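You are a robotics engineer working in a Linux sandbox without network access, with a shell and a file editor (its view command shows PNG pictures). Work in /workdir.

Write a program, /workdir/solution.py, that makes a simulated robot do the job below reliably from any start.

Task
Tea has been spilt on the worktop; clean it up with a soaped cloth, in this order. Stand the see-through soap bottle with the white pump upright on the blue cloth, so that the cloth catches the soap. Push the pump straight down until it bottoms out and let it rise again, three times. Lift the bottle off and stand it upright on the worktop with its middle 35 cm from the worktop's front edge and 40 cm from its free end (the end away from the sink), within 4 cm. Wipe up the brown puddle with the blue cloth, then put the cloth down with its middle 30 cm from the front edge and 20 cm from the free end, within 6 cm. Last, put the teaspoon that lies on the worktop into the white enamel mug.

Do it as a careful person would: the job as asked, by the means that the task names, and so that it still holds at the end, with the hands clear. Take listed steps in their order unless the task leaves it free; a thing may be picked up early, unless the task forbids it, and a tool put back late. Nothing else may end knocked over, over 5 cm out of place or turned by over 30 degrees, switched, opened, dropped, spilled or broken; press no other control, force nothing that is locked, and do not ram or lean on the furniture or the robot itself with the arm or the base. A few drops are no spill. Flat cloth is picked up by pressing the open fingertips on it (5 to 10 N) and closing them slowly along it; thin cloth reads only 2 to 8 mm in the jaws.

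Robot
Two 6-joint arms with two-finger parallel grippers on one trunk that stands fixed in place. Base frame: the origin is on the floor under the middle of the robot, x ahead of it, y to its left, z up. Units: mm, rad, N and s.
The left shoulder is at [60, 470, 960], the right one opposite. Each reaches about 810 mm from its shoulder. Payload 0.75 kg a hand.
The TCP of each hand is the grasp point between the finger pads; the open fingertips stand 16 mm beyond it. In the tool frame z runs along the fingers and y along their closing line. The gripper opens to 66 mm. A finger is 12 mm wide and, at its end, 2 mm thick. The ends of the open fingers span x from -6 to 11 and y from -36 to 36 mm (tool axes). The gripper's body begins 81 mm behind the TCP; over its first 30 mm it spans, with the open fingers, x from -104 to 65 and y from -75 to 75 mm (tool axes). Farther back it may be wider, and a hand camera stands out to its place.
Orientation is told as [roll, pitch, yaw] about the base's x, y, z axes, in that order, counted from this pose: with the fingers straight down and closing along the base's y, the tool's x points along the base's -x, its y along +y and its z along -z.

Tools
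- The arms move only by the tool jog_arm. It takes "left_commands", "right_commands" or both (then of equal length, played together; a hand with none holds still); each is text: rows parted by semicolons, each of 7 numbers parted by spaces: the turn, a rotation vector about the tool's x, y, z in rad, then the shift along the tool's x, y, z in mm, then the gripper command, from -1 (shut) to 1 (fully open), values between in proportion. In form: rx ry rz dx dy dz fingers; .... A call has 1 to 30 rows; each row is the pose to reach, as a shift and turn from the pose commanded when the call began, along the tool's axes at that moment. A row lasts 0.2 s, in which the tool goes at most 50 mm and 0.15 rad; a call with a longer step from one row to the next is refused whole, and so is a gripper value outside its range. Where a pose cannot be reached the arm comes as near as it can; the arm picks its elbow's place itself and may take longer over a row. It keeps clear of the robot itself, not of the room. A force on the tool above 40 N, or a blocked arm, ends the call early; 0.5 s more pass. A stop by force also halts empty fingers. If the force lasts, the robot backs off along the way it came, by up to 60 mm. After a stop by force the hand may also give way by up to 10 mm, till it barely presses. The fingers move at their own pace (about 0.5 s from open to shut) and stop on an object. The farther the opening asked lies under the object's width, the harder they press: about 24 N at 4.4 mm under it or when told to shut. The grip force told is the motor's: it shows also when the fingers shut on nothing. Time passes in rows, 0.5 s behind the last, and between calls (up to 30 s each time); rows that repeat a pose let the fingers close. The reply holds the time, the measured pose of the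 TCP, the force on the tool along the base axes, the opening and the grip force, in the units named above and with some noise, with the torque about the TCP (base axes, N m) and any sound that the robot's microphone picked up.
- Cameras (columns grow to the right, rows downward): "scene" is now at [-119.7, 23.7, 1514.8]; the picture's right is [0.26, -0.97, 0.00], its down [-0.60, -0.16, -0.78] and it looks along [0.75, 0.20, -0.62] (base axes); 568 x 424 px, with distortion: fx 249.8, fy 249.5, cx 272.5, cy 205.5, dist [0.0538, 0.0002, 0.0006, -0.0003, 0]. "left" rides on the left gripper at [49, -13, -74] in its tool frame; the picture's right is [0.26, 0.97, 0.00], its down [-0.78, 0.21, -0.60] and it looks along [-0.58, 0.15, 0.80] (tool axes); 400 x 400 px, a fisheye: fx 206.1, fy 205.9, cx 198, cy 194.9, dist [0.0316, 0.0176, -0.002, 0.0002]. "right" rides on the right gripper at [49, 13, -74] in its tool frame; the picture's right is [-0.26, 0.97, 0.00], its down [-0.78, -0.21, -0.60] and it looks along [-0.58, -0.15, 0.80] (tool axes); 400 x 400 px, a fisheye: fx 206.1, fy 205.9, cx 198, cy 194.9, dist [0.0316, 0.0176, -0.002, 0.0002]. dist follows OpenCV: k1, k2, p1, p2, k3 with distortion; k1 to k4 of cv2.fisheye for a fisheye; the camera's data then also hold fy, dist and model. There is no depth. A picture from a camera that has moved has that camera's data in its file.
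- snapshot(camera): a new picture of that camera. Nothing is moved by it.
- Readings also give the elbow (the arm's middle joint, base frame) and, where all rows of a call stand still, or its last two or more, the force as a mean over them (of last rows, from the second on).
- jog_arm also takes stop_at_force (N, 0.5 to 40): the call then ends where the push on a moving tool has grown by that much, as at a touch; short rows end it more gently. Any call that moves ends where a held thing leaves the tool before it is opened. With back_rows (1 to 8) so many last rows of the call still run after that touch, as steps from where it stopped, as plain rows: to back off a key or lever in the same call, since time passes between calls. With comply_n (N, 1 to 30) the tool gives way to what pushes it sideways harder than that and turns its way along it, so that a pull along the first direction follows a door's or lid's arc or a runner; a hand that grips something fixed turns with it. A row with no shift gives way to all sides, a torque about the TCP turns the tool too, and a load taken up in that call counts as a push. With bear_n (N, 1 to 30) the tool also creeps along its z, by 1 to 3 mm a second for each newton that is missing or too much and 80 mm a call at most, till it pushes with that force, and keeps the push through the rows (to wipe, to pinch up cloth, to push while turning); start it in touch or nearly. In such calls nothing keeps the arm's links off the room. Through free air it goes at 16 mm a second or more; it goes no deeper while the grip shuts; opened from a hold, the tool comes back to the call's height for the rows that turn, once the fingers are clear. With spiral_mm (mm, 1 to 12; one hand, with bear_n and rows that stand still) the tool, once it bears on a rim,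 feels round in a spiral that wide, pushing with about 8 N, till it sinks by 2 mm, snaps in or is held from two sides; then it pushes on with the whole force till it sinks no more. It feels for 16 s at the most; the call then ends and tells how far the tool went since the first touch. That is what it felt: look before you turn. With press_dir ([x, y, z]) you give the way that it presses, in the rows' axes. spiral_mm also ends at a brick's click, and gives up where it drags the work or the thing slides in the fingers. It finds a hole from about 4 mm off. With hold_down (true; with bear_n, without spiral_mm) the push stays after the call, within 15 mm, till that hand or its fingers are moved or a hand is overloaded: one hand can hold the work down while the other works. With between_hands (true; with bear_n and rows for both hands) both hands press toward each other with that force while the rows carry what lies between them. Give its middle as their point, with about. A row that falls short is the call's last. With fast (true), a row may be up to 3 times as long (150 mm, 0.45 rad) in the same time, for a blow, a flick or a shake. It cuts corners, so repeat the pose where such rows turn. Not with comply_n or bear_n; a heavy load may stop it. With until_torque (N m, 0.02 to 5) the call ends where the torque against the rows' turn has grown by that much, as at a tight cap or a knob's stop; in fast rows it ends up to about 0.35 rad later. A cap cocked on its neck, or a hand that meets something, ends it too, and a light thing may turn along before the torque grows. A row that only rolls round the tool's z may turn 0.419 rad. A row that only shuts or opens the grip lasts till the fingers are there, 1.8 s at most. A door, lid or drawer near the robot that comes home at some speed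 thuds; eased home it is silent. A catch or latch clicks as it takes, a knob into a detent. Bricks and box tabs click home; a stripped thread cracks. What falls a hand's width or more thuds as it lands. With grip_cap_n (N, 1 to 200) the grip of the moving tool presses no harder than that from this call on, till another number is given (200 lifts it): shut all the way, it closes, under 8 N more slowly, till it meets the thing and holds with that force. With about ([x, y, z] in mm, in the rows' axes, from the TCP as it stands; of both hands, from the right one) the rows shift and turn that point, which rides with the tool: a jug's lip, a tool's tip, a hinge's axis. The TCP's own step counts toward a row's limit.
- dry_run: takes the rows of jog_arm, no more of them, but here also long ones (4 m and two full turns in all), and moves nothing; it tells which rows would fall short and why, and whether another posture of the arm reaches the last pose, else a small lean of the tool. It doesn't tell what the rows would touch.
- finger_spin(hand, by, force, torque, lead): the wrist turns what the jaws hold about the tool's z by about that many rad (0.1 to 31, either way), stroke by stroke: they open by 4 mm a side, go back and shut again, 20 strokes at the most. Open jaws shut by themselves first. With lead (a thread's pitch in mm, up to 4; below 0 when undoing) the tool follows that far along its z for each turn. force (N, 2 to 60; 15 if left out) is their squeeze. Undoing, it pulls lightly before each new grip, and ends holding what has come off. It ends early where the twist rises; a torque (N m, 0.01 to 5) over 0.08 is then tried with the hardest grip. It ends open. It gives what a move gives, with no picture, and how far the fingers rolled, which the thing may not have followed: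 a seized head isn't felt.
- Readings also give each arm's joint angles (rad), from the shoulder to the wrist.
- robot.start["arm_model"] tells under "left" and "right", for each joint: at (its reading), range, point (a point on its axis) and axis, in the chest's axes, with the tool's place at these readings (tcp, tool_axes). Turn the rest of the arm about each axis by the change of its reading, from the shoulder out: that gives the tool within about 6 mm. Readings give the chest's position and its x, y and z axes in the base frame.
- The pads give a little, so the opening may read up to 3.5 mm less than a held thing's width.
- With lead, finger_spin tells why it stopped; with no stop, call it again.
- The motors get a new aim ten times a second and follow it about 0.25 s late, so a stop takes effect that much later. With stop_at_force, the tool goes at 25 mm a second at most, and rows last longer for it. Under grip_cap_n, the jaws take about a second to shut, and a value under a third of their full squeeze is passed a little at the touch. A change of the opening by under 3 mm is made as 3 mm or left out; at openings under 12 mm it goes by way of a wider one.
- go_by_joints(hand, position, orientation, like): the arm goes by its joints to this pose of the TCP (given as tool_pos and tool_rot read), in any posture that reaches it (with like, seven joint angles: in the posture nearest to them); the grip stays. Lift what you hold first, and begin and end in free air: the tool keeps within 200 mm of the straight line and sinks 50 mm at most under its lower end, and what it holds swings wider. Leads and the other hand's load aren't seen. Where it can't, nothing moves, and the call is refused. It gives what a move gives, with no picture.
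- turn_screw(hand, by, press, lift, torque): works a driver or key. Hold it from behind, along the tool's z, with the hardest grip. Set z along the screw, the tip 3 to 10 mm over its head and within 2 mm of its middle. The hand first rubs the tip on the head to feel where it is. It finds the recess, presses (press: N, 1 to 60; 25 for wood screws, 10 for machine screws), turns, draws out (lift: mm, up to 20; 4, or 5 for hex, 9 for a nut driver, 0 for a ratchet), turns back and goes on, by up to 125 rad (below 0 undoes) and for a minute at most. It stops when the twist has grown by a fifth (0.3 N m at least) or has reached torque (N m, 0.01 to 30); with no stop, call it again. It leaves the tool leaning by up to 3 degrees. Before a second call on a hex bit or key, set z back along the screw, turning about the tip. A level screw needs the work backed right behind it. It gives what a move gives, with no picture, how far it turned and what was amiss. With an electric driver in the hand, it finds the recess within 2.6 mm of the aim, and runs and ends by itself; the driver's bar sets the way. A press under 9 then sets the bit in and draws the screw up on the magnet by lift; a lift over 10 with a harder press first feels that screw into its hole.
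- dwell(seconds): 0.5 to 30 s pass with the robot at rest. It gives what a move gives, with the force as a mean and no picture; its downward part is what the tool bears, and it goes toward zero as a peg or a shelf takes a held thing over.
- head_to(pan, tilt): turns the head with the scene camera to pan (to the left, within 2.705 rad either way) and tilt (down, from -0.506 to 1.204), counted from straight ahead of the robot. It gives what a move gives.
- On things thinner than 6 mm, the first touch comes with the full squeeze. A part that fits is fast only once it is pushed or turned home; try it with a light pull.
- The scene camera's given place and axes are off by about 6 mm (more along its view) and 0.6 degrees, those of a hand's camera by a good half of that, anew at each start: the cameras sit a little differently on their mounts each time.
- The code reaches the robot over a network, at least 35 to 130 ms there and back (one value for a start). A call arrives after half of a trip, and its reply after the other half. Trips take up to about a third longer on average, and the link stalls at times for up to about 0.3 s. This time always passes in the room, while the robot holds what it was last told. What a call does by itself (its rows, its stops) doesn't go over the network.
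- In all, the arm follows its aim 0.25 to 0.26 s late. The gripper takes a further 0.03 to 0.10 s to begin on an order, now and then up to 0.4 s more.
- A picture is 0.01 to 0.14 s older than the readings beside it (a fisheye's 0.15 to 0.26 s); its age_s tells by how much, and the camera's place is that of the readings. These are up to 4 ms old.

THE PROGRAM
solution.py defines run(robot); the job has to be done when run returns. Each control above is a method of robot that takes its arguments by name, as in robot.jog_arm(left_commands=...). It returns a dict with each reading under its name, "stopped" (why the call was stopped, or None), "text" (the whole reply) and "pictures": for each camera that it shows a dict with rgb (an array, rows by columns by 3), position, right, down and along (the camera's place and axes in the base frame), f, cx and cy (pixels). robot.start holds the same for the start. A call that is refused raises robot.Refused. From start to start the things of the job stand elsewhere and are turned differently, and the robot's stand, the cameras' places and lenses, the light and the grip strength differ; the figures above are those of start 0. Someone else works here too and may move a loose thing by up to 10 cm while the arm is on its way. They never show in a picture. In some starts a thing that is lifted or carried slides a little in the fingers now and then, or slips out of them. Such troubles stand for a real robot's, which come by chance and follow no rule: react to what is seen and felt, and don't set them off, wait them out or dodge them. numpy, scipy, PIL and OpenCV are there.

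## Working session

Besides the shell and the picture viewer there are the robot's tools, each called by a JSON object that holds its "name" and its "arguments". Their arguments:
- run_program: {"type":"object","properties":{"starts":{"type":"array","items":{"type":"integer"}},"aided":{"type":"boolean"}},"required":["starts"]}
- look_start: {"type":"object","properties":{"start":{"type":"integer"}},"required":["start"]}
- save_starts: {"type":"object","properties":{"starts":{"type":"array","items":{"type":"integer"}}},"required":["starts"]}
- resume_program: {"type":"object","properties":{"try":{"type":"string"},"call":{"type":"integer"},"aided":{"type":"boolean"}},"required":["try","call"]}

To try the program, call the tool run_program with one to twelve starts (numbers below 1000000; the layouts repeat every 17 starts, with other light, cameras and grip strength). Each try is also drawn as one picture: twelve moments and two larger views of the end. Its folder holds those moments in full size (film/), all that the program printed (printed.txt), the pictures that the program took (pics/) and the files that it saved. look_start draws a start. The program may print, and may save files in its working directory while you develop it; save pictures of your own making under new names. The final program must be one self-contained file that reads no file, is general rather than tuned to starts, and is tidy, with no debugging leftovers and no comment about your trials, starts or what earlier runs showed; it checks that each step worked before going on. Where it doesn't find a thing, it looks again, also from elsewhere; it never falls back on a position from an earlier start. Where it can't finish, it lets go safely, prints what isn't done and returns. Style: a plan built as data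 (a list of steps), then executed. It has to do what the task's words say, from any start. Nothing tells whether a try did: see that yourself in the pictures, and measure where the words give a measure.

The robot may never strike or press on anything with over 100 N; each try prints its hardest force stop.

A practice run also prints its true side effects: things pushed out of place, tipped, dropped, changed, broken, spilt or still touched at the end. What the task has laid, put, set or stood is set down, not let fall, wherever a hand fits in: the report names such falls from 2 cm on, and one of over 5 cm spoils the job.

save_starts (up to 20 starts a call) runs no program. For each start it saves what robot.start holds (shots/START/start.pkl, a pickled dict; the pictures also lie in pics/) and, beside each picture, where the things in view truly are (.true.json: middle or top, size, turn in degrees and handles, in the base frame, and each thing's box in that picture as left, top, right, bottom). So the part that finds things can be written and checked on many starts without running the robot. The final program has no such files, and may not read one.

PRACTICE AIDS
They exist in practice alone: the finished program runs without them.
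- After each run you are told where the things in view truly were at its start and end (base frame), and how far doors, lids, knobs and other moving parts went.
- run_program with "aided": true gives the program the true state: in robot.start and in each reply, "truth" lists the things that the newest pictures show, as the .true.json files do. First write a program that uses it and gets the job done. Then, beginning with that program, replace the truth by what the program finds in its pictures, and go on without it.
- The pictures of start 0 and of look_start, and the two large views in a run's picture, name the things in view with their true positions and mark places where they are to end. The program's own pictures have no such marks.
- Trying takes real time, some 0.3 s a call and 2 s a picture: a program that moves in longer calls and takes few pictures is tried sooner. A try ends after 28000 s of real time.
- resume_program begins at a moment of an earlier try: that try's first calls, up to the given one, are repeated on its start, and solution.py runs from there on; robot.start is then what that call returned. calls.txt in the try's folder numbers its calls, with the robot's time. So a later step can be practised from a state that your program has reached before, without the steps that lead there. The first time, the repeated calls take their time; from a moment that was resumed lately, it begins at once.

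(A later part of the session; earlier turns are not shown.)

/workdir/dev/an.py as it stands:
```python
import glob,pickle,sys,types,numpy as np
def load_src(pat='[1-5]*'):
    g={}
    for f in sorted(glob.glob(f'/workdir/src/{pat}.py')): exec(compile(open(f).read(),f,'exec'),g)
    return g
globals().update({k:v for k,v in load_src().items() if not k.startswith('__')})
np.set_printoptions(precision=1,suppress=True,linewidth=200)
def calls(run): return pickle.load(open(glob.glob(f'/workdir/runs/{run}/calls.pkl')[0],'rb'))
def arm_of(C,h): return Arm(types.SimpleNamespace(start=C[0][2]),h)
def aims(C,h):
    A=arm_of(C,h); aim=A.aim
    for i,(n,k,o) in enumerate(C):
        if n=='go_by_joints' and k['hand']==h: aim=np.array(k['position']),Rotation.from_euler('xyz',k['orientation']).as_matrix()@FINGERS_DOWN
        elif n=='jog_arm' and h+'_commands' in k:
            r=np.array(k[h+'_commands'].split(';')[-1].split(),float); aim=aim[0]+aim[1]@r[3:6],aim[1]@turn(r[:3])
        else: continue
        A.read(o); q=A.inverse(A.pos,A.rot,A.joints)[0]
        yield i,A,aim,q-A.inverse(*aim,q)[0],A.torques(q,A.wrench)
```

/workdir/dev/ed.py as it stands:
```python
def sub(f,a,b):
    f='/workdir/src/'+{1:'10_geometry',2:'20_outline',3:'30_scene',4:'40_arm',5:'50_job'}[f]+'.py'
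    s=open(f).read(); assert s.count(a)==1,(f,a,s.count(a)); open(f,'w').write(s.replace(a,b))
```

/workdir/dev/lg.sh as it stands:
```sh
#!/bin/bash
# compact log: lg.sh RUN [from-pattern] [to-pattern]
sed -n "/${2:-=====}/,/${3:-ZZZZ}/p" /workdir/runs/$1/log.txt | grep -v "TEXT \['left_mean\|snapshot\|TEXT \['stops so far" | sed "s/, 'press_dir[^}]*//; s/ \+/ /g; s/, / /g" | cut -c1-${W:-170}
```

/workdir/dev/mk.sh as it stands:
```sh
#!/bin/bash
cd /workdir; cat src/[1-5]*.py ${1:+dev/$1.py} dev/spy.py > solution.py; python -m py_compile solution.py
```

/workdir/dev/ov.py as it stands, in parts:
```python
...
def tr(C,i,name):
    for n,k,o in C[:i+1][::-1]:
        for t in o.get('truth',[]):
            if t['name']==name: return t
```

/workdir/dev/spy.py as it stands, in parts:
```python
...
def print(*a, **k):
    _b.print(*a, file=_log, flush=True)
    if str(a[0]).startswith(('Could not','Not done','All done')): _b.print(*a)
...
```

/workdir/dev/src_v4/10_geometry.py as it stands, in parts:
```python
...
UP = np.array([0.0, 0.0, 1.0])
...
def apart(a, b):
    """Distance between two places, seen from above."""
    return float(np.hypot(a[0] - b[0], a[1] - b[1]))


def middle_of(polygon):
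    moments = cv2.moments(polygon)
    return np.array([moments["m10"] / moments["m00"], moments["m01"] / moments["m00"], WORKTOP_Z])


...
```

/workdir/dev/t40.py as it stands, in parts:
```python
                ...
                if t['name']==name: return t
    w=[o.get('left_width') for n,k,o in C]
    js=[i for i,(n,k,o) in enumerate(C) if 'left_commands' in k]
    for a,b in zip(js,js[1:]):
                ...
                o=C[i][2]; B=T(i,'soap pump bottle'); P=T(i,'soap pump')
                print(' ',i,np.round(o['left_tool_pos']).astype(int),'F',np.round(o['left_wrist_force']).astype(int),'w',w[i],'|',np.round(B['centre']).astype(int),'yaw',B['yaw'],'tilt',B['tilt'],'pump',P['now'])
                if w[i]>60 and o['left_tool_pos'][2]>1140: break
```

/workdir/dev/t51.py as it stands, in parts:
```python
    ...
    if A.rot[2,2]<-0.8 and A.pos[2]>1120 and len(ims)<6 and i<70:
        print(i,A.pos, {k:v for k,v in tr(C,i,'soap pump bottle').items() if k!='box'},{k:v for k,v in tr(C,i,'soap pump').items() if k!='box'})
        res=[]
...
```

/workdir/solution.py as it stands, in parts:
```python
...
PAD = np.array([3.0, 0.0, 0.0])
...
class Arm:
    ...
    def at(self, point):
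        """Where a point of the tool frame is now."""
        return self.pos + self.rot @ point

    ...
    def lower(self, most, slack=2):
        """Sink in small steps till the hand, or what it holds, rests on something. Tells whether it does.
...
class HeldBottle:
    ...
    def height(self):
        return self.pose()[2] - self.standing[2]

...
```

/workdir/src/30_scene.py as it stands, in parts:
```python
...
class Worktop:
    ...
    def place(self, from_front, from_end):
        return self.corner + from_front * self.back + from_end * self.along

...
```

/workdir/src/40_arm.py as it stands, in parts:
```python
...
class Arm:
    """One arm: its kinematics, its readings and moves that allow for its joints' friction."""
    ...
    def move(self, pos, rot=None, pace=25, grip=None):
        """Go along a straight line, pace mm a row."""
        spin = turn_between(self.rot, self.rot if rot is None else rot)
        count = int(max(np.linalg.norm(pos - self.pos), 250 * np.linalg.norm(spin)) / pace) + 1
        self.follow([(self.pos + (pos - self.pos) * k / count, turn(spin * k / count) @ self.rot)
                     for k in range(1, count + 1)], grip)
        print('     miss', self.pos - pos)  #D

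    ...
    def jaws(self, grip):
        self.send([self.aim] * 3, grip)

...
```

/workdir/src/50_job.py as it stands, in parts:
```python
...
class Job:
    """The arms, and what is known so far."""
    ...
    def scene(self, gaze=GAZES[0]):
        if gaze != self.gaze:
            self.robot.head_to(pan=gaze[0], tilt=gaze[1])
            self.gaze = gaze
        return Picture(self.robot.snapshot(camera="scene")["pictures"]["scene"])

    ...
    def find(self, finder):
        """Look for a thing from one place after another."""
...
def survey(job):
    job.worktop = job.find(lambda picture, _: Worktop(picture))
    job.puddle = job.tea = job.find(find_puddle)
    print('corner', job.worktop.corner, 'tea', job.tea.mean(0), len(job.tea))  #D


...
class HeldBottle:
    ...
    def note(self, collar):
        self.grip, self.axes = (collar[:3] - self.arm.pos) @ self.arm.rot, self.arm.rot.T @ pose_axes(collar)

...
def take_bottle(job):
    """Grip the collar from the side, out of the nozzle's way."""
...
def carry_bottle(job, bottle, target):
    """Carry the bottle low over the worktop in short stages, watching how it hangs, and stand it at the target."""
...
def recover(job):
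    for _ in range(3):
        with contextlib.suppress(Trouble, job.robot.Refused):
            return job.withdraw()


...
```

```bash
cd /workdir/dev; cat > t54.py <<'E'
# set-downs: steps of the lowering and the true gap under the bottle
from ov import *
for run in sys.argv[1:]:
    C=calls(run)
    js=[i for i,(n,k,o) in enumerate(C) if 'left_commands' in k]
    w={i:C[i][2]['left_width'] for i in js}
    for a,b in zip(js,js[1:]):
        if 4<w[a]<35 and 40<w[b]<55:
            k0=js.index(a); seq=[]
            k=k0
            while C[js[k]][1]['left_commands'].count(';')==1: k-=1
            z=[C[i][2]['left_tool_pos'][2] for i in js[k-1:k0+2]]
            g=[tr(C,i,'soap pump bottle')['centre'][2] for i in js[k-1:k0+2]]
            end=tr(C,js[min(k0+6,len(js)-1)],'soap pump bottle')['centre'][2]
            print(run[:3],run[9:].ljust(3),f'w{w[a]:.0f}','dz',' '.join(f'{d:.1f}' for d in -np.diff(z)),'| gap',' '.join(f'{x-end:.0f}' for x in g), '  <<<' if g[-2]-end>1.5 else '')
E
python t54.py $(cd ../runs; ls -d 019_* 020_* 021_*)
```

```text
019 17  w28 dz 3.4 3.6 3.3 3.1 0.9 0.4 | gap 15 11 8 4 1 0 0 
019 17  w28 dz 3.8 1.9 3.6 2.2 2.5 3.0 3.2 0.3 0.8 | gap 21 17 15 12 9 7 4 1 0 0 
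019 19  w28 dz 2.5 2.4 3.2 1.9 0.5 -1.4 | gap 11 9 6 3 1 0 0 
019 19  w28 dz 3.4 2.3 4.2 1.4 4.7 3.4 1.8 1.4 0.1 1.5 | gap 23 20 18 14 12 7 4 2 1 0 0 
019 20  w28 dz 3.0 2.7 3.2 3.0 3.3 1.9 0.6 -0.5 | gap 17 14 12 9 6 2 1 0 0 
019 20  w28 dz 2.3 2.6 3.0 3.0 2.2 4.0 1.5 -0.1 -0.3 | gap 19 17 14 11 8 6 2 1 1 0 
019 22  w30 dz 2.7 2.4 3.1 2.6 3.5 1.4 0.7 -0.7 | gap 16 14 12 8 6 2 1 0 0 
019 22  w30 dz 4.5 3.6 2.5 2.0 3.2 2.9 2.1 0.1 0.5 | gap 22 17 14 11 9 6 3 1 1 0 
019 23  w29 dz 3.6 2.7 4.0 2.7 2.8 1.1 0.6 -0.0 | gap 17 13 10 7 4 1 0 0 0 
019 23  w27 dz 3.3 3.5 3.1 3.5 1.1 0.3 0.8 | gap 14 11 8 5 2 0 0 0 
019 24  w28 dz 3.4 3.5 2.3 1.9 2.9 0.9 -0.0 | gap 15 11 8 5 3 1 0 0 
019 24  w27 dz 3.2 2.6 2.4 4.6 2.2 2.6 3.2 -0.1 -0.0 | gap 21 18 15 13 8 6 4 0 0 0 
019 26  w29 dz 2.7 2.8 3.0 3.6 3.2 1.3 0.7 -0.0 | gap 17 14 11 9 5 2 1 0 0 
019 26  w27 dz 2.9 2.3 4.9 1.6 2.5 3.7 0.1 -0.0 | gap 18 15 13 8 6 4 0 0 0 
019 27  w27 dz 3.5 3.3 1.0 1.0 | gap 15 12 9 7 0   <<<
019 27  w27 dz 3.6 3.0 2.9 2.7 3.3 2.7 3.6 0.4 0.6 | gap 25 21 18 15 12 9 6 2 2 0   <<<
019 29  w29 dz 3.4 1.8 3.0 3.4 1.1 0.5 0.2 | gap 13 10 8 5 1 0 0 0 
019 29  w27 dz 2.6 3.4 3.3 2.3 2.5 3.5 1.7 -0.0 0.1 | gap 20 17 14 11 8 6 2 0 0 0 
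019 30  w28 dz 3.6 3.0 1.9 2.8 0.5 0.2 | gap 12 8 5 3 1 0 0 
019 30  w28 dz 4.1 2.6 2.3 4.3 2.0 4.2 1.1 -0.1 0.6 | gap 24 19 16 14 10 8 3 2 2 0   <<<
019 31  w28 dz 2.6 2.9 4.1 2.7 3.3 2.8 1.1 0.5 -0.5 | gap 20 17 14 10 7 4 1 0 0 0 
019 31  w28 dz 4.8 1.3 2.7 3.0 2.8 2.9 0.1 1.0 | gap 18 13 12 9 6 3 0 0 0 
019 33  w29 dz 3.1 3.0 2.3 2.6 2.6 0.8 -1.7 | gap 14 11 8 6 3 1 0 0 
019 33  w27 dz 2.7 3.3 2.1 3.4 2.8 3.2 1.3 -0.0 -0.4 | gap 19 16 13 11 7 5 1 0 0 0 
020 18  w29 dz 1.4 2.3 4.2 3.1 2.1 1.5 0.4 0.1 | gap 14 13 11 7 4 2 0 0 0 
020 18  w28 dz 2.5 3.2 2.7 2.9 3.1 1.3 0.3 0.5 | gap 16 13 10 8 5 2 1 0 0 
020 21  w28 dz 3.5 2.7 3.0 3.5 2.8 1.1 0.5 0.3 | gap 16 13 10 8 4 1 0 0 0 
020 21  w24 dz 2.8 1.9 3.1 3.2 3.4 3.0 1.7 -0.0 -0.0 | gap 21 18 16 13 9 6 3 1 1 0 
020 25  w28 dz 2.8 2.9 2.8 3.3 3.0 1.1 0.6 -0.2 | gap 17 14 11 8 5 2 1 0 0 
020 25  w28 dz 4.9 1.5 1.9 3.2 4.5 4.0 -0.0 0.3 | gap 21 16 14 12 9 5 0 0 0 
020 26  w28 dz 3.0 2.8 3.6 3.1 2.4 2.0 0.5 -0.0 | gap 17 14 11 8 5 2 1 0 0 
020 26  w28 dz 2.5 2.5 2.8 2.8 3.3 3.3 0.4 2.0 | gap 18 15 13 10 7 4 1 0 0 
020 28  w28 dz 2.7 2.7 3.0 3.3 3.0 0.5 -1.3 | gap 15 12 10 7 4 1 0 0 
020 28  w27 dz 2.9 2.1 2.8 3.2 1.9 0.1 0.2 | gap 15 12 10 7 4 2 2 0   <<<
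020 28  w28 dz 2.8 4.8 0.5 -0.6 | gap 14 12 7 6 0   <<<
020 29  w29 dz 3.1 2.3 2.9 3.1 1.1 0.4 -0.4 | gap 13 10 7 5 1 0 0 0 
020 29  w27 dz 4.8 2.7 3.3 2.3 2.2 3.4 2.1 -0.1 -0.0 | gap 21 16 14 10 8 6 2 0 0 0 
020 31  w28 dz 3.0 3.4 3.3 3.4 3.2 2.9 0.7 -0.7 | gap 20 17 14 11 7 4 1 0 0 
020 31  w28 dz 2.8 2.3 3.0 3.7 2.7 -0.0 0.2 | gap 16 14 11 8 5 2 2 0   <<<
020 31  w28 dz -0.6 3.2 3.1 1.7 1.9 2.8 3.1 3.3 2.4 1.4 1.4 -0.2 0.8 | gap 24 25 22 18 17 15 12 9 6 3 2 1 1 0 
020 32  w28 dz 3.8 2.7 3.5 3.0 2.3 0.9 -1.3 | gap 16 13 10 7 3 1 0 0 
020 32  w28 dz 0.8 -0.3 2.3 1.6 7.2 -0.4 -1.2 | gap 13 12 13 10 8 1 2 0   <<<
020 46  w29 dz 3.6 2.7 2.7 1.8 0.8 0.5 | gap 12 8 5 3 1 0 0 
020 46  w28 dz 3.4 2.1 2.6 3.1 4.7 0.9 -0.8 | gap 20 17 15 12 9 4 3 0   <<<
020 48  w24 dz 2.4 3.2 3.3 2.0 3.3 2.9 1.0 -0.5 | gap 18 16 13 9 7 4 1 0 0 
020 48  w28 dz 2.3 3.0 1.8 3.3 2.9 0.5 2.4 | gap 16 14 11 9 6 3 3 0   <<<
021 34  w28 dz 3.2 3.1 2.5 2.9 2.0 0.9 0.1 | gap 15 12 8 6 3 1 0 0 
021 34  w28 dz 4.5 0.6 3.7 4.5 1.7 3.2 3.0 0.9 0.5 | gap 23 19 18 14 10 8 5 2 1 0 
021 37  w28 dz 3.5 2.9 3.2 2.8 3.5 2.2 0.7 -1.7 | gap 19 15 12 9 6 3 1 0 0 
021 37  w28 dz 2.6 3.2 3.3 3.1 2.7 3.2 0.5 -0.2 | gap 19 16 13 9 7 4 1 0 0 
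021 41  w28 dz 1.5 2.6 3.4 3.3 1.5 0.7 -1.3 | gap 14 12 9 6 3 1 0 0 
021 41  w27 dz 3.6 2.2 3.6 3.0 2.1 2.8 -0.1 -2.1 | gap 20 17 14 11 8 5 3 3 0   <<<
021 41  w28 dz 3.7 2.0 2.5 4.6 2.2 3.1 0.8 0.1 | gap 20 16 14 11 7 4 1 0 0 
021 42  w28 dz 2.5 3.4 2.9 3.3 2.2 2.6 0.6 -1.4 | gap 18 16 12 9 6 4 2 1 0 
021 42  w28 dz 4.8 3.6 4.1 3.5 0.3 2.9 | gap 22 17 13 9 6 5 0   <<<
021 44  w28 dz 2.5 3.3 3.0 3.6 2.2 0.5 0.1 | gap 16 13 10 6 3 1 0 0 
021 44  w27 dz 4.2 2.9 3.1 0.7 0.5 | gap 23 18 16 12 12 0   <<<
021 49  w29 dz 3.1 2.7 2.5 3.5 1.8 0.4 -0.4 | gap 14 11 8 6 2 1 0 0 
021 49  w27 dz 2.8 3.1 2.6 3.1 1.9 2.9 0.3 0.9 | gap 19 16 13 10 7 5 2 2 0   <<<
021 59  w28 dz 4.2 2.7 3.1 2.4 3.7 2.5 0.3 0.8 | gap 19 15 12 9 6 3 0 0 0 
021 59  w27 dz 5.3 1.6 3.4 6.2 0.6 -0.2 | gap 19 14 12 9 2 2 0   <<<
021 65  w30 dz 3.2 2.2 2.8 3.1 3.5 3.2 2.0 0.9 -1.4 | gap 21 17 15 13 9 6 3 1 0 0 
021 65  w30 dz 4.0 2.5 4.0 3.9 1.8 1.0 0.8 | gap 17 13 11 7 3 1 0 0 
```

```bash
cd /workdir/dev; cp ../solution.py final_v1.py; python - <<'E'
from ed import sub
sub(4,'''    def lower(self, most, slack=2):
        """Sink in small steps till the hand, or what it holds, rests on something. Tells whether it does.

        Friction may swallow as many first steps as slack.
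        """''','''    def lower(self, most, slack=2, halts=0):
        """Sink in small steps till the hand, or what it holds, rests on something. Tells whether it does.

        Friction may swallow as many first steps as slack, and later as many in a row as halts.
        """''')
sub(4,"slack = 0 if before - self.pos[2] > 1 else slack - 1","slack = halts if before - self.pos[2] > 1 else slack - 1")
sub(5,"arm.lower(self.height() + 15, slack=5)","arm.lower(self.height() + 15, slack=5, halts=2)")
sub(5,'''        for _ in range(4):
            way = collar[:3] - arm.at(PAD)
            if np.linalg.norm(way) < 8:
                break
            if abs(way @ arm.rot[:, 1]) > 6:        # a finger may be over the collar: go aside first
                way[2] = 1.5
''','''        for _ in range(6):
            way = collar[:3] - arm.at(PAD)
            print('   way', way @ arm.rot, round(way[2], 1))  #D
            if np.linalg.norm(way) < 8:
                break
            if abs(way @ arm.rot[:, 1]) > 6:        # a finger may be over the collar: go aside first, below the nozzle
                way[2] = min(way[2] + 20, 1.5)
''')
sub(5,'''                clear = arm.pos - 90 * arm.rot[:, 2]
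''','''                clear = arm.pos - 90 * arm.rot[:, 2]
                if clear[2] < arm.pos[2] + 35:      # a nearly level hand does not rise, lest it lift the nozzle
                    clear[2] = arm.pos[2] - 3
''')
E
ls *.py | tr '\n' ' '; grep -l "def run" *.py; sed -n 1,3p ../runs/023_start219/calls.txt; sed -n 88,96p ../runs/023_start219/calls.txt
```

```text
an.py e1.py e2.py e3.py e4.py e5.py e6.py e7.py e8.py e9.py ed.py ends.py final_v1.py fing.py fit.py lib.py mont.py mot.py ov.py pump.py spy.py summ.py t1.py t10.py t11.py t12.py t13.py t14.py t2.py t20.py t21.py t22.py t23.py t24.py t25.py t26.py t27.py t28.py t29.py t3.py t30.py t31.py t32.py t33.py t34.py t35.py t36.py t37.py t38.py t4.py t40.py t41.py t42.py t43.py t44.py t45.py t46.py t47.py t48.py t48a.py t49.py t5.py t50.py t51.py t52.py t53.py t54.py t6.py t7.py t8.py t9.py tr.py vis.py wiped.py e1.py
e2.py
e3.py
e4.py
e5.py
e6.py
e7.py
e9.py
final_v1.py
spy.py
1 1.1 s head_to
2 1.2 s snapshot
3 1.5 s snapshot
88 157.1 s jog_arm
89 157.1 s snapshot
90 162.2 s jog_arm
91 162.3 s snapshot
92 166.9 s jog_arm
93 167.9 s jog_arm
94 168.8 s jog_arm
95 170.2 s jog_arm
96 170.2 s snapshot
```

```bash
cd /workdir/dev; cat e9.py; echo ------; cat e7.py; ls ../runs | grep -v start | head; ls ../runs | head -30 | tr '\n' ' '; python - <<'E'
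import pickle
C=pickle.load(open('/workdir/runs/021_start49/calls.pkl','rb'))
print([k for k in C[0][2]]); 
for n,k,o in C:
    if n=='snapshot': print(list(o)); break
import json
m=C[0][2]['arm_model']['left']; print(m)
C2=pickle.load(open('/workdir/runs/021_start44/calls.pkl','rb')); print(C2[0][2]['arm_model']['left'])
E
```

```text
def run(robot):
    global FORCE, VAR
    robot = _Spy(robot)
    job = Job(robot); survey(job); arm = job.right
    rim, collar = job.find(find_mug), job.find(find_bottle)
    for k in range(10):
        FORCE = [(0.3, -0.3), (-0.1, 0.3), (0.1, -0.25), (-0.55, 0.1), (0.3, 0.1)][k % 5]; VAR = 0
        try:
            t0 = truth(robot, 'teaspoon')
            n = len(_calls)
            spoon = take_spoon(job, posts_of(rim, collar))
            P = [(o['right_width'], o['right_grip_force'], o['right_tool_pos'][2], [t for t in o['truth'] if t['name'] == 'teaspoon'][0]) for _, kk, o in _calls[n:] if 'right_commands' in kk and o['right_width'] < 12]
            print('STAT', VAR, FORCE, 'tilt0', t0['tilt'], [(w, g, z, q['tilt'], q['foot_top_z']) for w, g, z, q in P[-2:]])
            lay_spoon_down(job, spoon, rim)
        except Trouble as e:
            arm.look()
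            print('STAT', VAR, FORCE, 'tilt0', t0['tilt'], e, truth(robot, 'teaspoon')['tilt'], len(_calls))
            job.holding = None; recover(job)
    _pk.dump(_calls, open('calls.pkl', 'wb'))
------
D=np.radians
def cl(robot):
    t=truth(robot,'microfibre cloth'); return t['centre'],t['top_z'],t['lies_open']
def run(robot):
    L=Arm(robot,'left')
    robot.head_to(pan=0.25,tilt=0.78)
    c=np.array(truth(robot,'microfibre cloth')['centre']); pud=c+[229,-6,0]
    g=at_height(c+[-20,-5,0],WORKTOP_Z)
    rot=hand_axes(D(-25),D(35),0); p=g+90*UP-rot@TIP
    Q=L.postures(p,rot)
    L.swing(p,rot,min(Q,key=lambda q:np.abs(q[3:]).max())); print(L.joints)
    L.look()
    L.move(g+12*UP-rot@TIP,rot,pace=12); print('tip',L.pos+L.rot@TIP)
    dn=lambda: (-UP@L.aim[1]).tolist()
    L.send([L.aim]*15,None,bear_n=7,press_dir=dn()); print('tip',L.pos+L.rot@TIP)
    L.look()
    text='; '.join(f'0 0 0 0 0 0 {v:.3f}' for v in list(np.linspace(1,-1,15))+[-1]*3)
    L.read(robot.jog_arm(left_commands=text,bear_n=7,press_dir=dn())); L.grip=0; L.aim=L.pos,L.rot; print('tip',L.pos+L.rot@TIP,cl(robot))
    L.send([L.aim]*3,None); print('tip',L.pos+L.rot@TIP)
    L.look(); robot.snapshot(camera='scene')
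    w=g+40*UP-rot@TIP; L.move(w,rot,pace=10); print('miss',L.pos-w,cl(robot))
    L.look(); robot.snapshot(camera='scene')
    w=at_height(pud+[-70,0,0],950)-rot@TIP; L.move(w,rot,pace=15); print('miss',L.pos-w,cl(robot))
    L.look(); robot.snapshot(camera='scene')
    L.move(w-25*UP,rot,pace=10)
    L.send([L.aim]*10,None,bear_n=7,press_dir=dn()); print('tip',L.pos+L.rot@TIP)
    for d in ([110,0,0],[-110,0,0]):
        L.send(L.path(L.pos+d,rot,10),None,bear_n=7,press_dir=dn()); print('tip',L.pos+L.rot@TIP,cl(robot))
        L.look(); robot.snapshot(camera='scene')
    L.move(L.pos+20*UP,rot,pace=10)
    L.move(at_height([560,270],935)-rot@TIP,rot,pace=12); print(cl(robot))
    L.jaws(66,4); L.move(L.pos+120*UP,rot); print(cl(robot))
    L.move([300,470,1158],FINGERS_DOWN); robot.snapshot(camera='scene')
002_start0 003_start0 003_start2 003_start5 003_start8 004_start3 005_start0 006_start0 007_start0 007_start1 008_start0 011_start0 012_start0 012_start1 012_start2 012_start4 013_start0 013_start11 013_start13 013_start2 013_start3 013_start4 013_start5 013_start7 014_start1 014_start11 014_start12 014_start13 014_start16 014_start4 ['stopped', 'text', 't', 'left_tool_pos', 'left_tool_rot', 'left_wrist_force', 'left_wrist_torque', 'left_width', 'left_grip_force', 'left_joint angles', 'left_elbow', 'right_tool_pos', 'right_tool_rot', 'right_wrist_force', 'right_wrist_torque', 'right_width', 'right_grip_force', 'right_joint angles', 'right_elbow', 'chest position', 'chest axes', 'head pan, tilt', 'truth', 'pictures', 'arm_model']
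['stopped', 'text', 'taken', 'truth', 'pictures']
{'at': [0.00244, -0.33598, 0.0, 1.58563, -0.00192, 1.89997, 0.00192], 'range': [[-3.05433, 3.05433], [-1.81514, 1.22173], [0.0, 0.0], [0.03491, 3.10669], [-3.05433, 3.05433], [-1.8326, 2.19911], [-3.05433, 3.05433]], 'point': [[60.0, 470.0, -48.1], [60.0, 470.0, 0.0], [60.0, 470.0, 0.0], [17.3, 470.1, 302.9], [207.1, 469.6, 366.0], [302.0, 469.4, 397.6], [301.1, 469.6, 292.8]], 'axis': [[0.0, 0.0, -1.0], [0.0025, 1.0, 0.0], [0.0, 0.0, 0.0], [0.0025, 1.0, 0.0], [-0.9489, 0.0023, -0.3157], [0.0019, 1.0, 0.0018], [0.008, -0.0018, 1.0]], 'slides': [False, False, False, False, False, False, False], 'tcp': [300.4, 469.8, 197.8], 'tool_axes': [[-1.0, -0.0009, 0.0072], [-0.0008, 1.0, 0.0018], [-0.0072, 0.0018, -1.0]]}
{'at': [-0.00209, -0.3372, 0.0, 1.58633, 0.00157, 1.89997, -0.0014], 'range': [[-3.05433, 3.05433], [-1.81514, 1.22173], [0.0, 0.0], [0.03491, 3.10669], [-3.05433, 3.05433], [-1.8326, 2.19911], [-3.05433, 3.05433]], 'point': [[60.0, 470.0, -48.0], [60.0, 470.0, 0.0], [60.0, 470.0, 0.0], [17.0, 469.9, 302.8], [206.7, 470.3, 366.0], [301.6, 470.5, 397.7], [300.8, 470.3, 292.9]], 'axis': [[0.0, 0.0, -1.0], [-0.0021, 1.0, 0.0], [0.0, 0.0, 0.0], [-0.0021, 1.0, 0.0], [-0.9487, -0.002, -0.3162], [-0.0016, 1.0, -0.0015], [0.0075, 0.0015, 1.0]], 'slides': [False, False, False, False, False, False, False], 'tcp': [300.1, 470.2, 197.9], 'tool_axes': [[-1.0, -0.0009, 0.0067], [-0.0009, 1.0, -0.0015], [-0.0067, -0.0015, -1.0]]}
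```

```bash
cd /workdir/dev; cat > e10.py <<'E'

def run(robot):
    job = Job(robot); survey(job); arm = job.left
    middle = middle_of(job.find(find_cloth))
    real_lower = Arm.lower
    for k in range(6):
        early = k in (0, 3, 4)
        Arm.lower = (lambda self, most, slack=2, halts=0: real_lower(self, most - 15 - 9, slack, 0)) if early else real_lower
        try:
            bottle = take_bottle(job)
            arm.load = 0.0; arm.jaws(44); arm.move(arm.pos + 22 * UP, pace=8); arm.jaws(0); arm.load = 5.0
            bottle.note(bottle.standing)
            n = len(_calls)
            target = job.worktop.place(350, 400) + job.scene_error if k % 2 == 0 else middle + job.scene_error + [30, 10, 0]
            carry_bottle(job, bottle, target)
        except Trouble as e:
            print('Could not', e); recover(job)
        job.scene()
        T = [(o.get('left_width'), t, p) for _, kk, o in _calls[n:] for t in o.get('truth', []) if t['name'] == 'soap pump bottle' for p in o['truth'] if p['name'] == 'soap pump']
        i = next(i for i, t in enumerate(T) if t[0] and t[0] > 40)
        held = [t for t in T[:i] if t[0]][-1]
        print('STAT', k, 'early' if early else 'full ', 'w', held[0], 'gap', held[1]['centre'][2] - T[-1][1]['centre'][2], 'moved', round(apart(held[1]['centre'], T[-1][1]['centre'])),
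              'tilt', max(t[1]['tilt'] for t in T[i:]), 'pump', max(t[2]['now'] for t in T), 'yaw', held[1]['yaw'], T[-1][1]['yaw'], 'calls', len(_calls) - n)
        if T[-1][1]['tilt'] > 30: break
E
./mk.sh e10
```

```text
(no output)
```

{"name": "run_program", "arguments": {"starts": [219,218,44], "aided": true}}

```text
start 219: the program ran to its end; ended at 382 s after 241 calls; force stops 3, the hardest at 40 N; side effects: spilled 3 ml or g; picture: runs/024_start219/film.png
truly, at the start (base frame, mm): soap pump bottle middle [450.0, -30.0, 991.0], turned 90.0 degrees; microfibre cloth middle [446.0, 191.0, 913.0], its own corners [[589.0, 65.0, 913.0], [575.0, 324.0, 913.0], [312.0, 313.0, 913.0], [327.0, 54.0, 914.0]], 100% lying open; soap pump middle [441.0, -30.0, 1104.0], slid to -0.0 (shut 0.0, open 13.0); left sink unit worktop top [588.0, 43.0, 910.0], turned -90.0 degrees; teaspoon middle [387.0, -112.0, 917.0], turned -11.0 degrees; enamel mug middle [552.0, -223.0, 950.0], turned -162.0 degrees
truly, at the end (base frame, mm): soap pump bottle middle [616.0, 7.0, 991.0], turned 135.0 degrees; microfibre cloth middle [446.0, 191.0, 913.0], its own corners [[589.0, 65.0, 913.0], [575.0, 324.0, 913.0], [312.0, 313.0, 913.0], [327.0, 54.0, 914.0]], 100% lying open; soap pump middle [609.0, 1.0, 1104.0], slid to -0.0 (shut 0.0, open 13.0); left sink unit worktop top [588.0, 43.0, 910.0], turned -90.0 degrees; teaspoon middle [387.0, -112.0, 917.0], turned -11.0 degrees; enamel mug middle [552.0, -223.0, 950.0], turned -162.0 degrees
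truly, parts that move: soap pump slides from 0 (shut) to 13 (open) mm: -0 at the start, -0 to 7.2 on the way, -0 at the end; glass cleaner trigger turns from 0 (shut) to 20 (open) degrees: -0 at the start, -0 to -0 on the way, -0 at the end
Could not stopped in row 2 (left hand): the force on the tool passed its limit at 40 N (the readings are from after the stop); the commanded pose is now the measured one
Could not stopped in row 3 (left hand): the force on the tool passed its limit at 40 N (the readings are from after the stop); the commanded pose is now the measured one
Could not stopped in row 3 (left hand): the force on the tool passed its limit at 40 N (the readings are from after the stop); the commanded pose is now the measured one

start 218: the program ran to its end; ended at 318 s after 185 calls; force stops 4, the hardest at 40 N; side effects: none; picture: runs/024_start218/film.png
truly, at the start (base frame, mm): soap pump bottle middle [500.0, 70.0, 991.0], turned 90.0 degrees; microfibre cloth middle [496.0, 291.0, 913.0], its own corners [[639.0, 165.0, 913.0], [625.0, 424.0, 913.0], [362.0, 413.0, 913.0], [377.0, 154.0, 914.0]], 100% lying open; soap pump middle [491.0, 70.0, 1104.0], slid to -0.0 (shut 0.0, open 13.0); left sink unit worktop top [638.0, 143.0, 910.0], turned -90.0 degrees; teaspoon middle [396.0, -146.0, 917.0], turned 136.0 degrees; enamel mug middle [600.0, -119.0, 950.0], turned -98.0 degrees
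truly, at the end (base frame, mm): soap pump bottle middle [480.0, 234.0, 995.0], turned 87.0 degrees; microfibre cloth middle [496.0, 291.0, 913.0], its own corners [[638.0, 165.0, 913.0], [625.0, 424.0, 913.0], [362.0, 413.0, 913.0], [377.0, 154.0, 914.0]], 100% lying open; soap pump middle [471.0, 234.0, 1108.0], slid to -0.0 (shut 0.0, open 13.0); left sink unit worktop top [638.0, 143.0, 910.0], turned -90.0 degrees; teaspoon middle [396.0, -146.0, 917.0], turned 136.0 degrees; enamel mug middle [600.0, -119.0, 950.0], turned -98.0 degrees; soap pump collar middle [480.0, 234.0, 1001.0], turned 87.0 degrees
truly, parts that move: soap pump slides from 0 (shut) to 13 (open) mm: -0 at the start, -0 to 3 on the way, -0 at the end; glass cleaner trigger turns from 0 (shut) to 20 (open) degrees: -0 at the start, -0 to -0 on the way, -0 at the end
Could not stopped in row 3 (left hand): the force on the tool passed its limit at 40 N (the readings are from after the stop); the commanded pose is now the measured one
Could not stopped in row 3 (left hand): the force on the tool passed its limit at 40 N (the readings are from after the stop); the commanded pose is now the measured one
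Could not stopped in row 3 (left hand): the force on the tool passed its limit at 40 N (the readings are from after the stop); the commanded pose is now the measured one
Could not the bottle is not where it was expected

start 44: the program ran to its end; ended at 401 s after 229 calls; force stops 2, the hardest at 40 N; side effects: none; picture: runs/024_start44/film.png
truly, at the start (base frame, mm): soap pump bottle middle [450.0, 20.0, 991.0], turned 90.0 degrees; microfibre cloth middle [446.0, 241.0, 913.0], its own corners [[589.0, 115.0, 913.0], [575.0, 374.0, 913.0], [312.0, 363.0, 913.0], [327.0, 104.0, 914.0]], 100% lying open; soap pump middle [441.0, 20.0, 1104.0], slid to -0.0 (shut 0.0, open 13.0); left sink unit worktop top [588.0, 93.0, 910.0], turned -90.0 degrees; teaspoon middle [377.0, -199.0, 917.0], turned -54.0 degrees; enamel mug middle [538.0, -123.0, 950.0], turned -173.0 degrees
truly, at the end (base frame, mm): soap pump bottle middle [632.0, 58.0, 991.0], turned 125.0 degrees; microfibre cloth middle [446.0, 241.0, 913.0], its own corners [[589.0, 115.0, 913.0], [575.0, 374.0, 913.0], [312.0, 363.0, 913.0], [327.0, 104.0, 914.0]], 100% lying open; soap pump middle [624.0, 53.0, 1104.0], slid to -0.0 (shut 0.0, open 13.0); left sink unit worktop top [588.0, 93.0, 910.0], turned -90.0 degrees; teaspoon middle [377.0, -199.0, 917.0], turned -54.0 degrees; enamel mug middle [538.0, -123.0, 950.0], turned -173.0 degrees
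truly, parts that move: soap pump slides from 0 (shut) to 13 (open) mm: -0 at the start, -0 to 4 on the way, -0 at the end; glass cleaner trigger turns from 0 (shut) to 20 (open) degrees: -0 at the start, -0 to -0 on the way, -0 at the end
Could not the bottle is not where it was expected
Could not stopped in row 2 (left hand): the force on the tool passed its limit at 40 N (the readings are from after the stop); the commanded pose is now the measured one
Could not stopped in row 2 (left hand): the force on the tool passed its limit at 40 N (the readings are from after the stop); the commanded pose is now the measured one
```

```bash
cd /workdir; for s in 219 218 44; do echo == $s; grep "STAT\|Could" runs/024_start$s/log.txt | cut -c1-140; done; W=125 dev/lg.sh 024_start219 "corner" "STAT 1" | grep -v "miss\|bottle fit\|in hand\|score" | head -90
```

```text
== 219
STAT 0 early w 23.1 gap 11.0 moved 62 tilt 18 pump -0.0 yaw 106.0 113.0 calls 30
Could not stopped in row 2 (left hand): the force on the tool passed its limit at 40 N (the readings are from after the stop); the commanded
STAT 1 full  w 23.7 gap 0.0 moved 1 tilt 0 pump 4.7 yaw 114.0 114.0 calls 33
STAT 2 full  w 23.7 gap 1.0 moved 1 tilt 0 pump 1.7 yaw 119.0 119.0 calls 24
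Could not stopped in row 3 (left hand): the force on the tool passed its limit at 40 N (the readings are from after the stop); the commanded
STAT 3 early w 23.7 gap 3.0 moved 85 tilt 9 pump -0.0 yaw 120.0 126.0 calls 22
STAT 4 early w 24.3 gap 10.0 moved 21 tilt 14 pump -0.0 yaw 134.0 131.0 calls 20
Could not stopped in row 3 (left hand): the force on the tool passed its limit at 40 N (the readings are from after the stop); the commanded
STAT 5 full  w 24.0 gap 0.0 moved 1 tilt 0 pump 7.2 yaw 134.0 135.0 calls 28
== 218
STAT 0 early w 24.9 gap 8.0 moved 61 tilt 14 pump -0.0 yaw 116.0 119.0 calls 28
Could not stopped in row 3 (left hand): the force on the tool passed its limit at 40 N (the readings are from after the stop); the commanded
STAT 1 full  w 25.3 gap 0.0 moved 1 tilt 0 pump -0.0 yaw 121.0 121.0 calls 24
STAT 2 full  w 26.6 gap 1.0 moved 2 tilt 0 pump 3.0 yaw 127.0 128.0 calls 25
Could not stopped in row 3 (left hand): the force on the tool passed its limit at 40 N (the readings are from after the stop); the commanded
STAT 3 early w 26.6 gap 1.0 moved 20 tilt 2 pump -0.0 yaw 131.0 137.0 calls 18
Could not stopped in row 3 (left hand): the force on the tool passed its limit at 40 N (the readings are from after the stop); the commanded
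STAT 4 early w 25.5 gap 31.0 moved 245 tilt 14 pump -0.0 yaw 141.0 87.0 calls 15
Could not the bottle is not where it was expected
STAT 5 full  w 25.5 gap 31.0 moved 245 tilt 14 pump -0.0 yaw 141.0 87.0 calls 21
== 44
Could not the bottle is not where it was expected
STAT 0 early w 22.4 gap 12.0 moved 56 tilt 18 pump -0.0 yaw 114.0 118.0 calls 17
STAT 1 full  w 23.6 gap 0.0 moved 1 tilt 0 pump 0.7 yaw 131.0 131.0 calls 27
STAT 2 full  w 23.2 gap 1.0 moved 1 tilt 0 pump -0.0 yaw 123.0 123.0 calls 28
Could not stopped in row 2 (left hand): the force on the tool passed its limit at 40 N (the readings are from after the stop); the commanded
STAT 3 early w 23.4 gap 13.0 moved 57 tilt 19 pump -0.0 yaw 123.0 125.0 calls 25
STAT 4 early w 24.0 gap 9.0 moved 9 tilt 3 pump -0.0 yaw 130.0 124.0 calls 19
Could not stopped in row 2 (left hand): the force on the tool passed its limit at 40 N (the readings are from after the stop); the commanded
STAT 5 full  w 23.2 gap 0.0 moved 1 tilt 0 pump 4.0 yaw 124.0 125.0 calls 31
corner [286.84 428.01 910. ] tea [682.66 187.21 910. ] 813
 #6 t7.9 L jog27 [419.5 124.6 1103.7] F [2.8 0.5 5.4] w 66.0 
camera [ 0.35 0.05 -1.08] 0.65
 #8 t10.6 L jog6 [437.9 56.3 1094.9] F [-11.7 9.6 -0.8] w 66.0 
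 #10 t13.0 L jog5 [451.1 12.0 1079.2] F [-12.2 12.4 -2.0] w 66.0 
 #12 t15.3 L jog5 [459.6 -21.9 1074.4] F [-12.7 12.4 -0.6] w 66.0 
scene error [3.66 4.86 0. ]
 #14 t17.6 L jog3 [459.6 -22.6 1074.8] F [-12.9 13.1 0.3] w 28.2 
 #15 t19.0 L jog3 [459.7 -22.8 1074.9] F [-9.7 8.2 0.3] w 44.1 
 #16 t20.5 L jog5 [461.4 -22.6 1094.1] F [-2.9 3.2 -11.2] w 44.1 
 #17 t21.9 L jog3 [461.1 -22.9 1095.4] F [-1.1 2.6 -4.6] w 23.1 
 #18 t23.4 L jog5 [458.8 -22.7 1134.8] F [-0.9 -0.5 -13.4] w 23.1 
 grip [-22.02 1.3 2.74] clear 39 w 23.1
 #20 t29.2 L jog8 [519.9 -5.4 1133.6] F [-20.1 12.5 -8.9] w 23.1 
 grip [-22.1 1.07 2.85] clear 38 w 23.1
 #22 t34.5 L jog8 [579.5 13.4 1129.4] F [-21.6 13.1 -7.3] w 23.1 
 grip [-22.01 1.27 3. ] clear 34 w 23.1
 #24 t40.3 L jog8 [640.0 33.2 1129.0] F [-30.2 14.4 -10.3] w 23.1 
 grip [-21.46 0.86 1.92] clear 34 w 23.1
 #26 t45.3 L jog4 [638.9 29.1 1117.6] F [24.3 -11.5 -0.7] w 23.1 
 grip [-22.04 1.1 2.68] clear 22 w 23.1
 #28 t50.2 L jog3 [639.6 28.5 1109.4] F [31.1 -13.9 -2.8] w 23.1 
 #29 t51.2 L jog2 [639.8 28.2 1107.7] F [29.3 -13.6 -2.4] w 23.1 
 #30 t52.2 L jog2 [639.6 28.0 1105.0] F [21.4 -9.8 -5.0] w 23.1 
 #31 t53.2 L jog2 [639.5 27.6 1103.5] F [13.8 -7.1 -6.2] w 23.1 
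 #32 t54.5 L jog3 [638.6 26.9 1103.7] F [16.2 -8.4 -6.2] w 48.3 
 grip [-25.7 19.53 0.92] clear 5 w 48.3
 way [-25.7 19.53 0.92] -25.8
 #34 t59.7 L jog5 [620.4 19.0 1096.8] F [25.3 -14.2 0.9] w 48.0 
 way [-22.51 18.44 -0.14] -22.3
 #36 t62.1 L jog5 [601.0 14.0 1093.6] F [23.3 -13.0 -0.8] w 48.3 
 way [-20.79 15.36 0.45] -20.7
 #38 t64.2 L jog4 [588.5 10.7 1090.8] F [22.7 -13.5 -0.8] w 48.0 
 way [-19.17 12.06 2.86] -19.5
 #40 t66.3 L jog4 [577.2 5.4 1091.7] F [22.1 -12.5 -0.8] w 48.0 
 way [-20.46 -0.33 4.77] -21.0
 #42 t68.6 L jog5 [577.9 2.6 1069.0] F [3.6 -2.2 5.4] w 48.0 
 way [ 2.21 -2.11 -3.57] 2.8
 #44 t71.2 L jog3 [578.0 2.7 1067.6] F [-3.7 3.3 0.1] w 66.0 
 #45 t73.0 L jog6 [536.3 84.4 1068.5] F [17.0 -11.1 -1.4] w 66.0 
 #46 t79.6 L jog30 [304.3 473.1 1158.6] F [3.5 -1.8 -3.2] w 66.0 
STAT 0 early w 23.1 gap 11.0 moved 62 tilt 18 pump -0.0 yaw 106.0 113.0 calls 30
 #49 t86.1 L jog28 [517.4 142.8 1095.4] F [2.5 -0.1 4.7] w 66.0 
 #51 t88.6 L jog6 [544.6 86.8 1094.0] F [-16.1 9.4 -2.5] w 66.0 
 #53 t91.0 L jog5 [565.4 37.1 1081.4] F [-17.1 12.3 -1.7] w 66.0 
 #55 t93.3 L jog5 [579.4 6.9 1074.1] F [-18.4 12.9 -0.8] w 66.0 
scene error [-0.72 3.72 0. ]
 #57 t95.5 L jog3 [579.1 5.8 1073.8] F [-16.3 10.8 1.5] w 28.5 
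 #58 t96.8 L jog3 [579.2 5.6 1074.0] F [-14.5 9.8 0.4] w 44.4 
 #59 t98.3 L jog5 [578.9 5.1 1095.0] F [-5.8 2.1 -10.5] w 44.4 
 #60 t99.7 L jog3 [578.5 5.2 1095.8] F [12.7 -8.3 -0.6] w 23.7 
 #61 t101.2 L jog5 [579.9 4.4 1124.0] F [5.4 -3.4 -14.6] w 23.7 
 grip [-23.89 0.8 4.21] clear 27 w 23.7
 #63 t105.9 L jog9 [580.2 7.9 1110.2] F [-21.1 12.4 -8.7] w 23.7 stopped in row 2 (left hand): the force on the tool passed i
 #64 t107.0 L jog3 [581.0 7.6 1114.9] F [9.3 -5.2 0.7] w 23.7 
 #65 t108.0 L jog2 [581.0 7.4 1115.0] F [9.8 -4.3 0.9] w 23.7 
 #66 t108.9 L jog2 [580.9 7.4 1111.7] F [8.7 -5.1 1.0] w 23.7 
 #67 t109.9 L jog2 [581.0 7.3 1111.8] F [1.5 0.3 0.8] w 23.7 
 #68 t110.8 L jog2 [580.5 7.4 1107.3] F [8.1 -3.9 1.5] w 23.7 
 #69 t111.8 L jog2 [580.7 7.2 1107.0] F [5.1 -3.0 1.6] w 23.7 
 #70 t112.7 L jog2 [580.6 7.2 1106.8] F [4.0 -1.8 1.9] w 23.7 
 #71 t113.7 L jog2 [580.1 7.4 1102.0] F [5.7 -2.9 1.3] w 23.7 
 #72 t114.6 L jog2 [579.5 7.3 1099.8] F [5.2 -2.8 1.4] w 23.7 
 #73 t115.6 L jog2 [579.6 7.1 1099.7] F [3.1 -0.6 1.9] w 23.7 
 #74 t116.5 L jog2 [579.3 7.1 1096.1] F [1.2 -0.7 1.7] w 23.7 
 #75 t117.5 L jog2 [579.6 7.3 1096.0] F [5.8 -3.2 3.4] w 23.7 
 #76 t118.5 L jog2 [580.2 7.6 1094.5] F [11.4 -6.5 5.2] w 23.7 
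 #77 t119.4 L jog2 [580.3 7.6 1094.8] F [9.0 -5.3 5.1] w 23.7 
 #78 t120.4 L jog2 [580.2 7.5 1094.1] F [8.6 -5.6 6.5] w 23.7 
 #79 t121.3 L jog2 [580.3 7.8 1092.9] F [9.8 -5.3 6.8] w 23.7 
 #80 t122.3 L jog2 [580.4 7.9 1091.6] F [16.0 -9.6 9.9] w 23.7 
 #81 t123.2 L jog2 [580.4 8.0 1091.7] F [13.0 -8.8 9.0] w 23.7 
 #82 t124.2 L jog2 [580.5 8.1 1091.7] F [15.1 -9.8 11.0] w 23.7 
 #83 t125.1 L jog2 [580.5 8.2 1091.8] F [17.7 -9.1 12.5] w 23.7 
 #84 t127.3 L jog3 [580.3 8.8 1091.1] F [-1.7 1.6 -1.9] w 47.7 
 grip [-18.33 0.86 4.24] clear 0 w 47.7
 way [-18.33 0.86 4.24] -18.8
 #86 t132.5 L jog5 [577.8 7.1 1084.6] F [4.2 -0.9 5.5] w 47.7 
 way [-12.16 -2.59 2.64] -12.3
 #88 t134.5 L jog4 [580.9 7.9 1073.7] F [3.0 -3.4 5.7] w 47.7 
 way [-0.67 -0.27 -0.37] -0.6
Could not stopped in row 2 (left hand): the force on the tool passed its limit at 40 N (the readings are from after the stop)
 #90 t137.2 L jog3 [581.1 7.8 1073.2] F [-5.0 2.4 -0.5] w 65.7 
 #91 t139.0 L jog6 [546.5 90.0 1072.3] F [17.4 -10.7 -1.3] w 65.7 
 #92 t145.3 L jog29 [302.1 469.8 1157.2] F [8.8 -2.2 2.8] w 65.7 
STAT 1 full w 23.7 gap 0.0 moved 1 tilt 0 pump 4.7 yaw 114.0 114.0 calls 33
```

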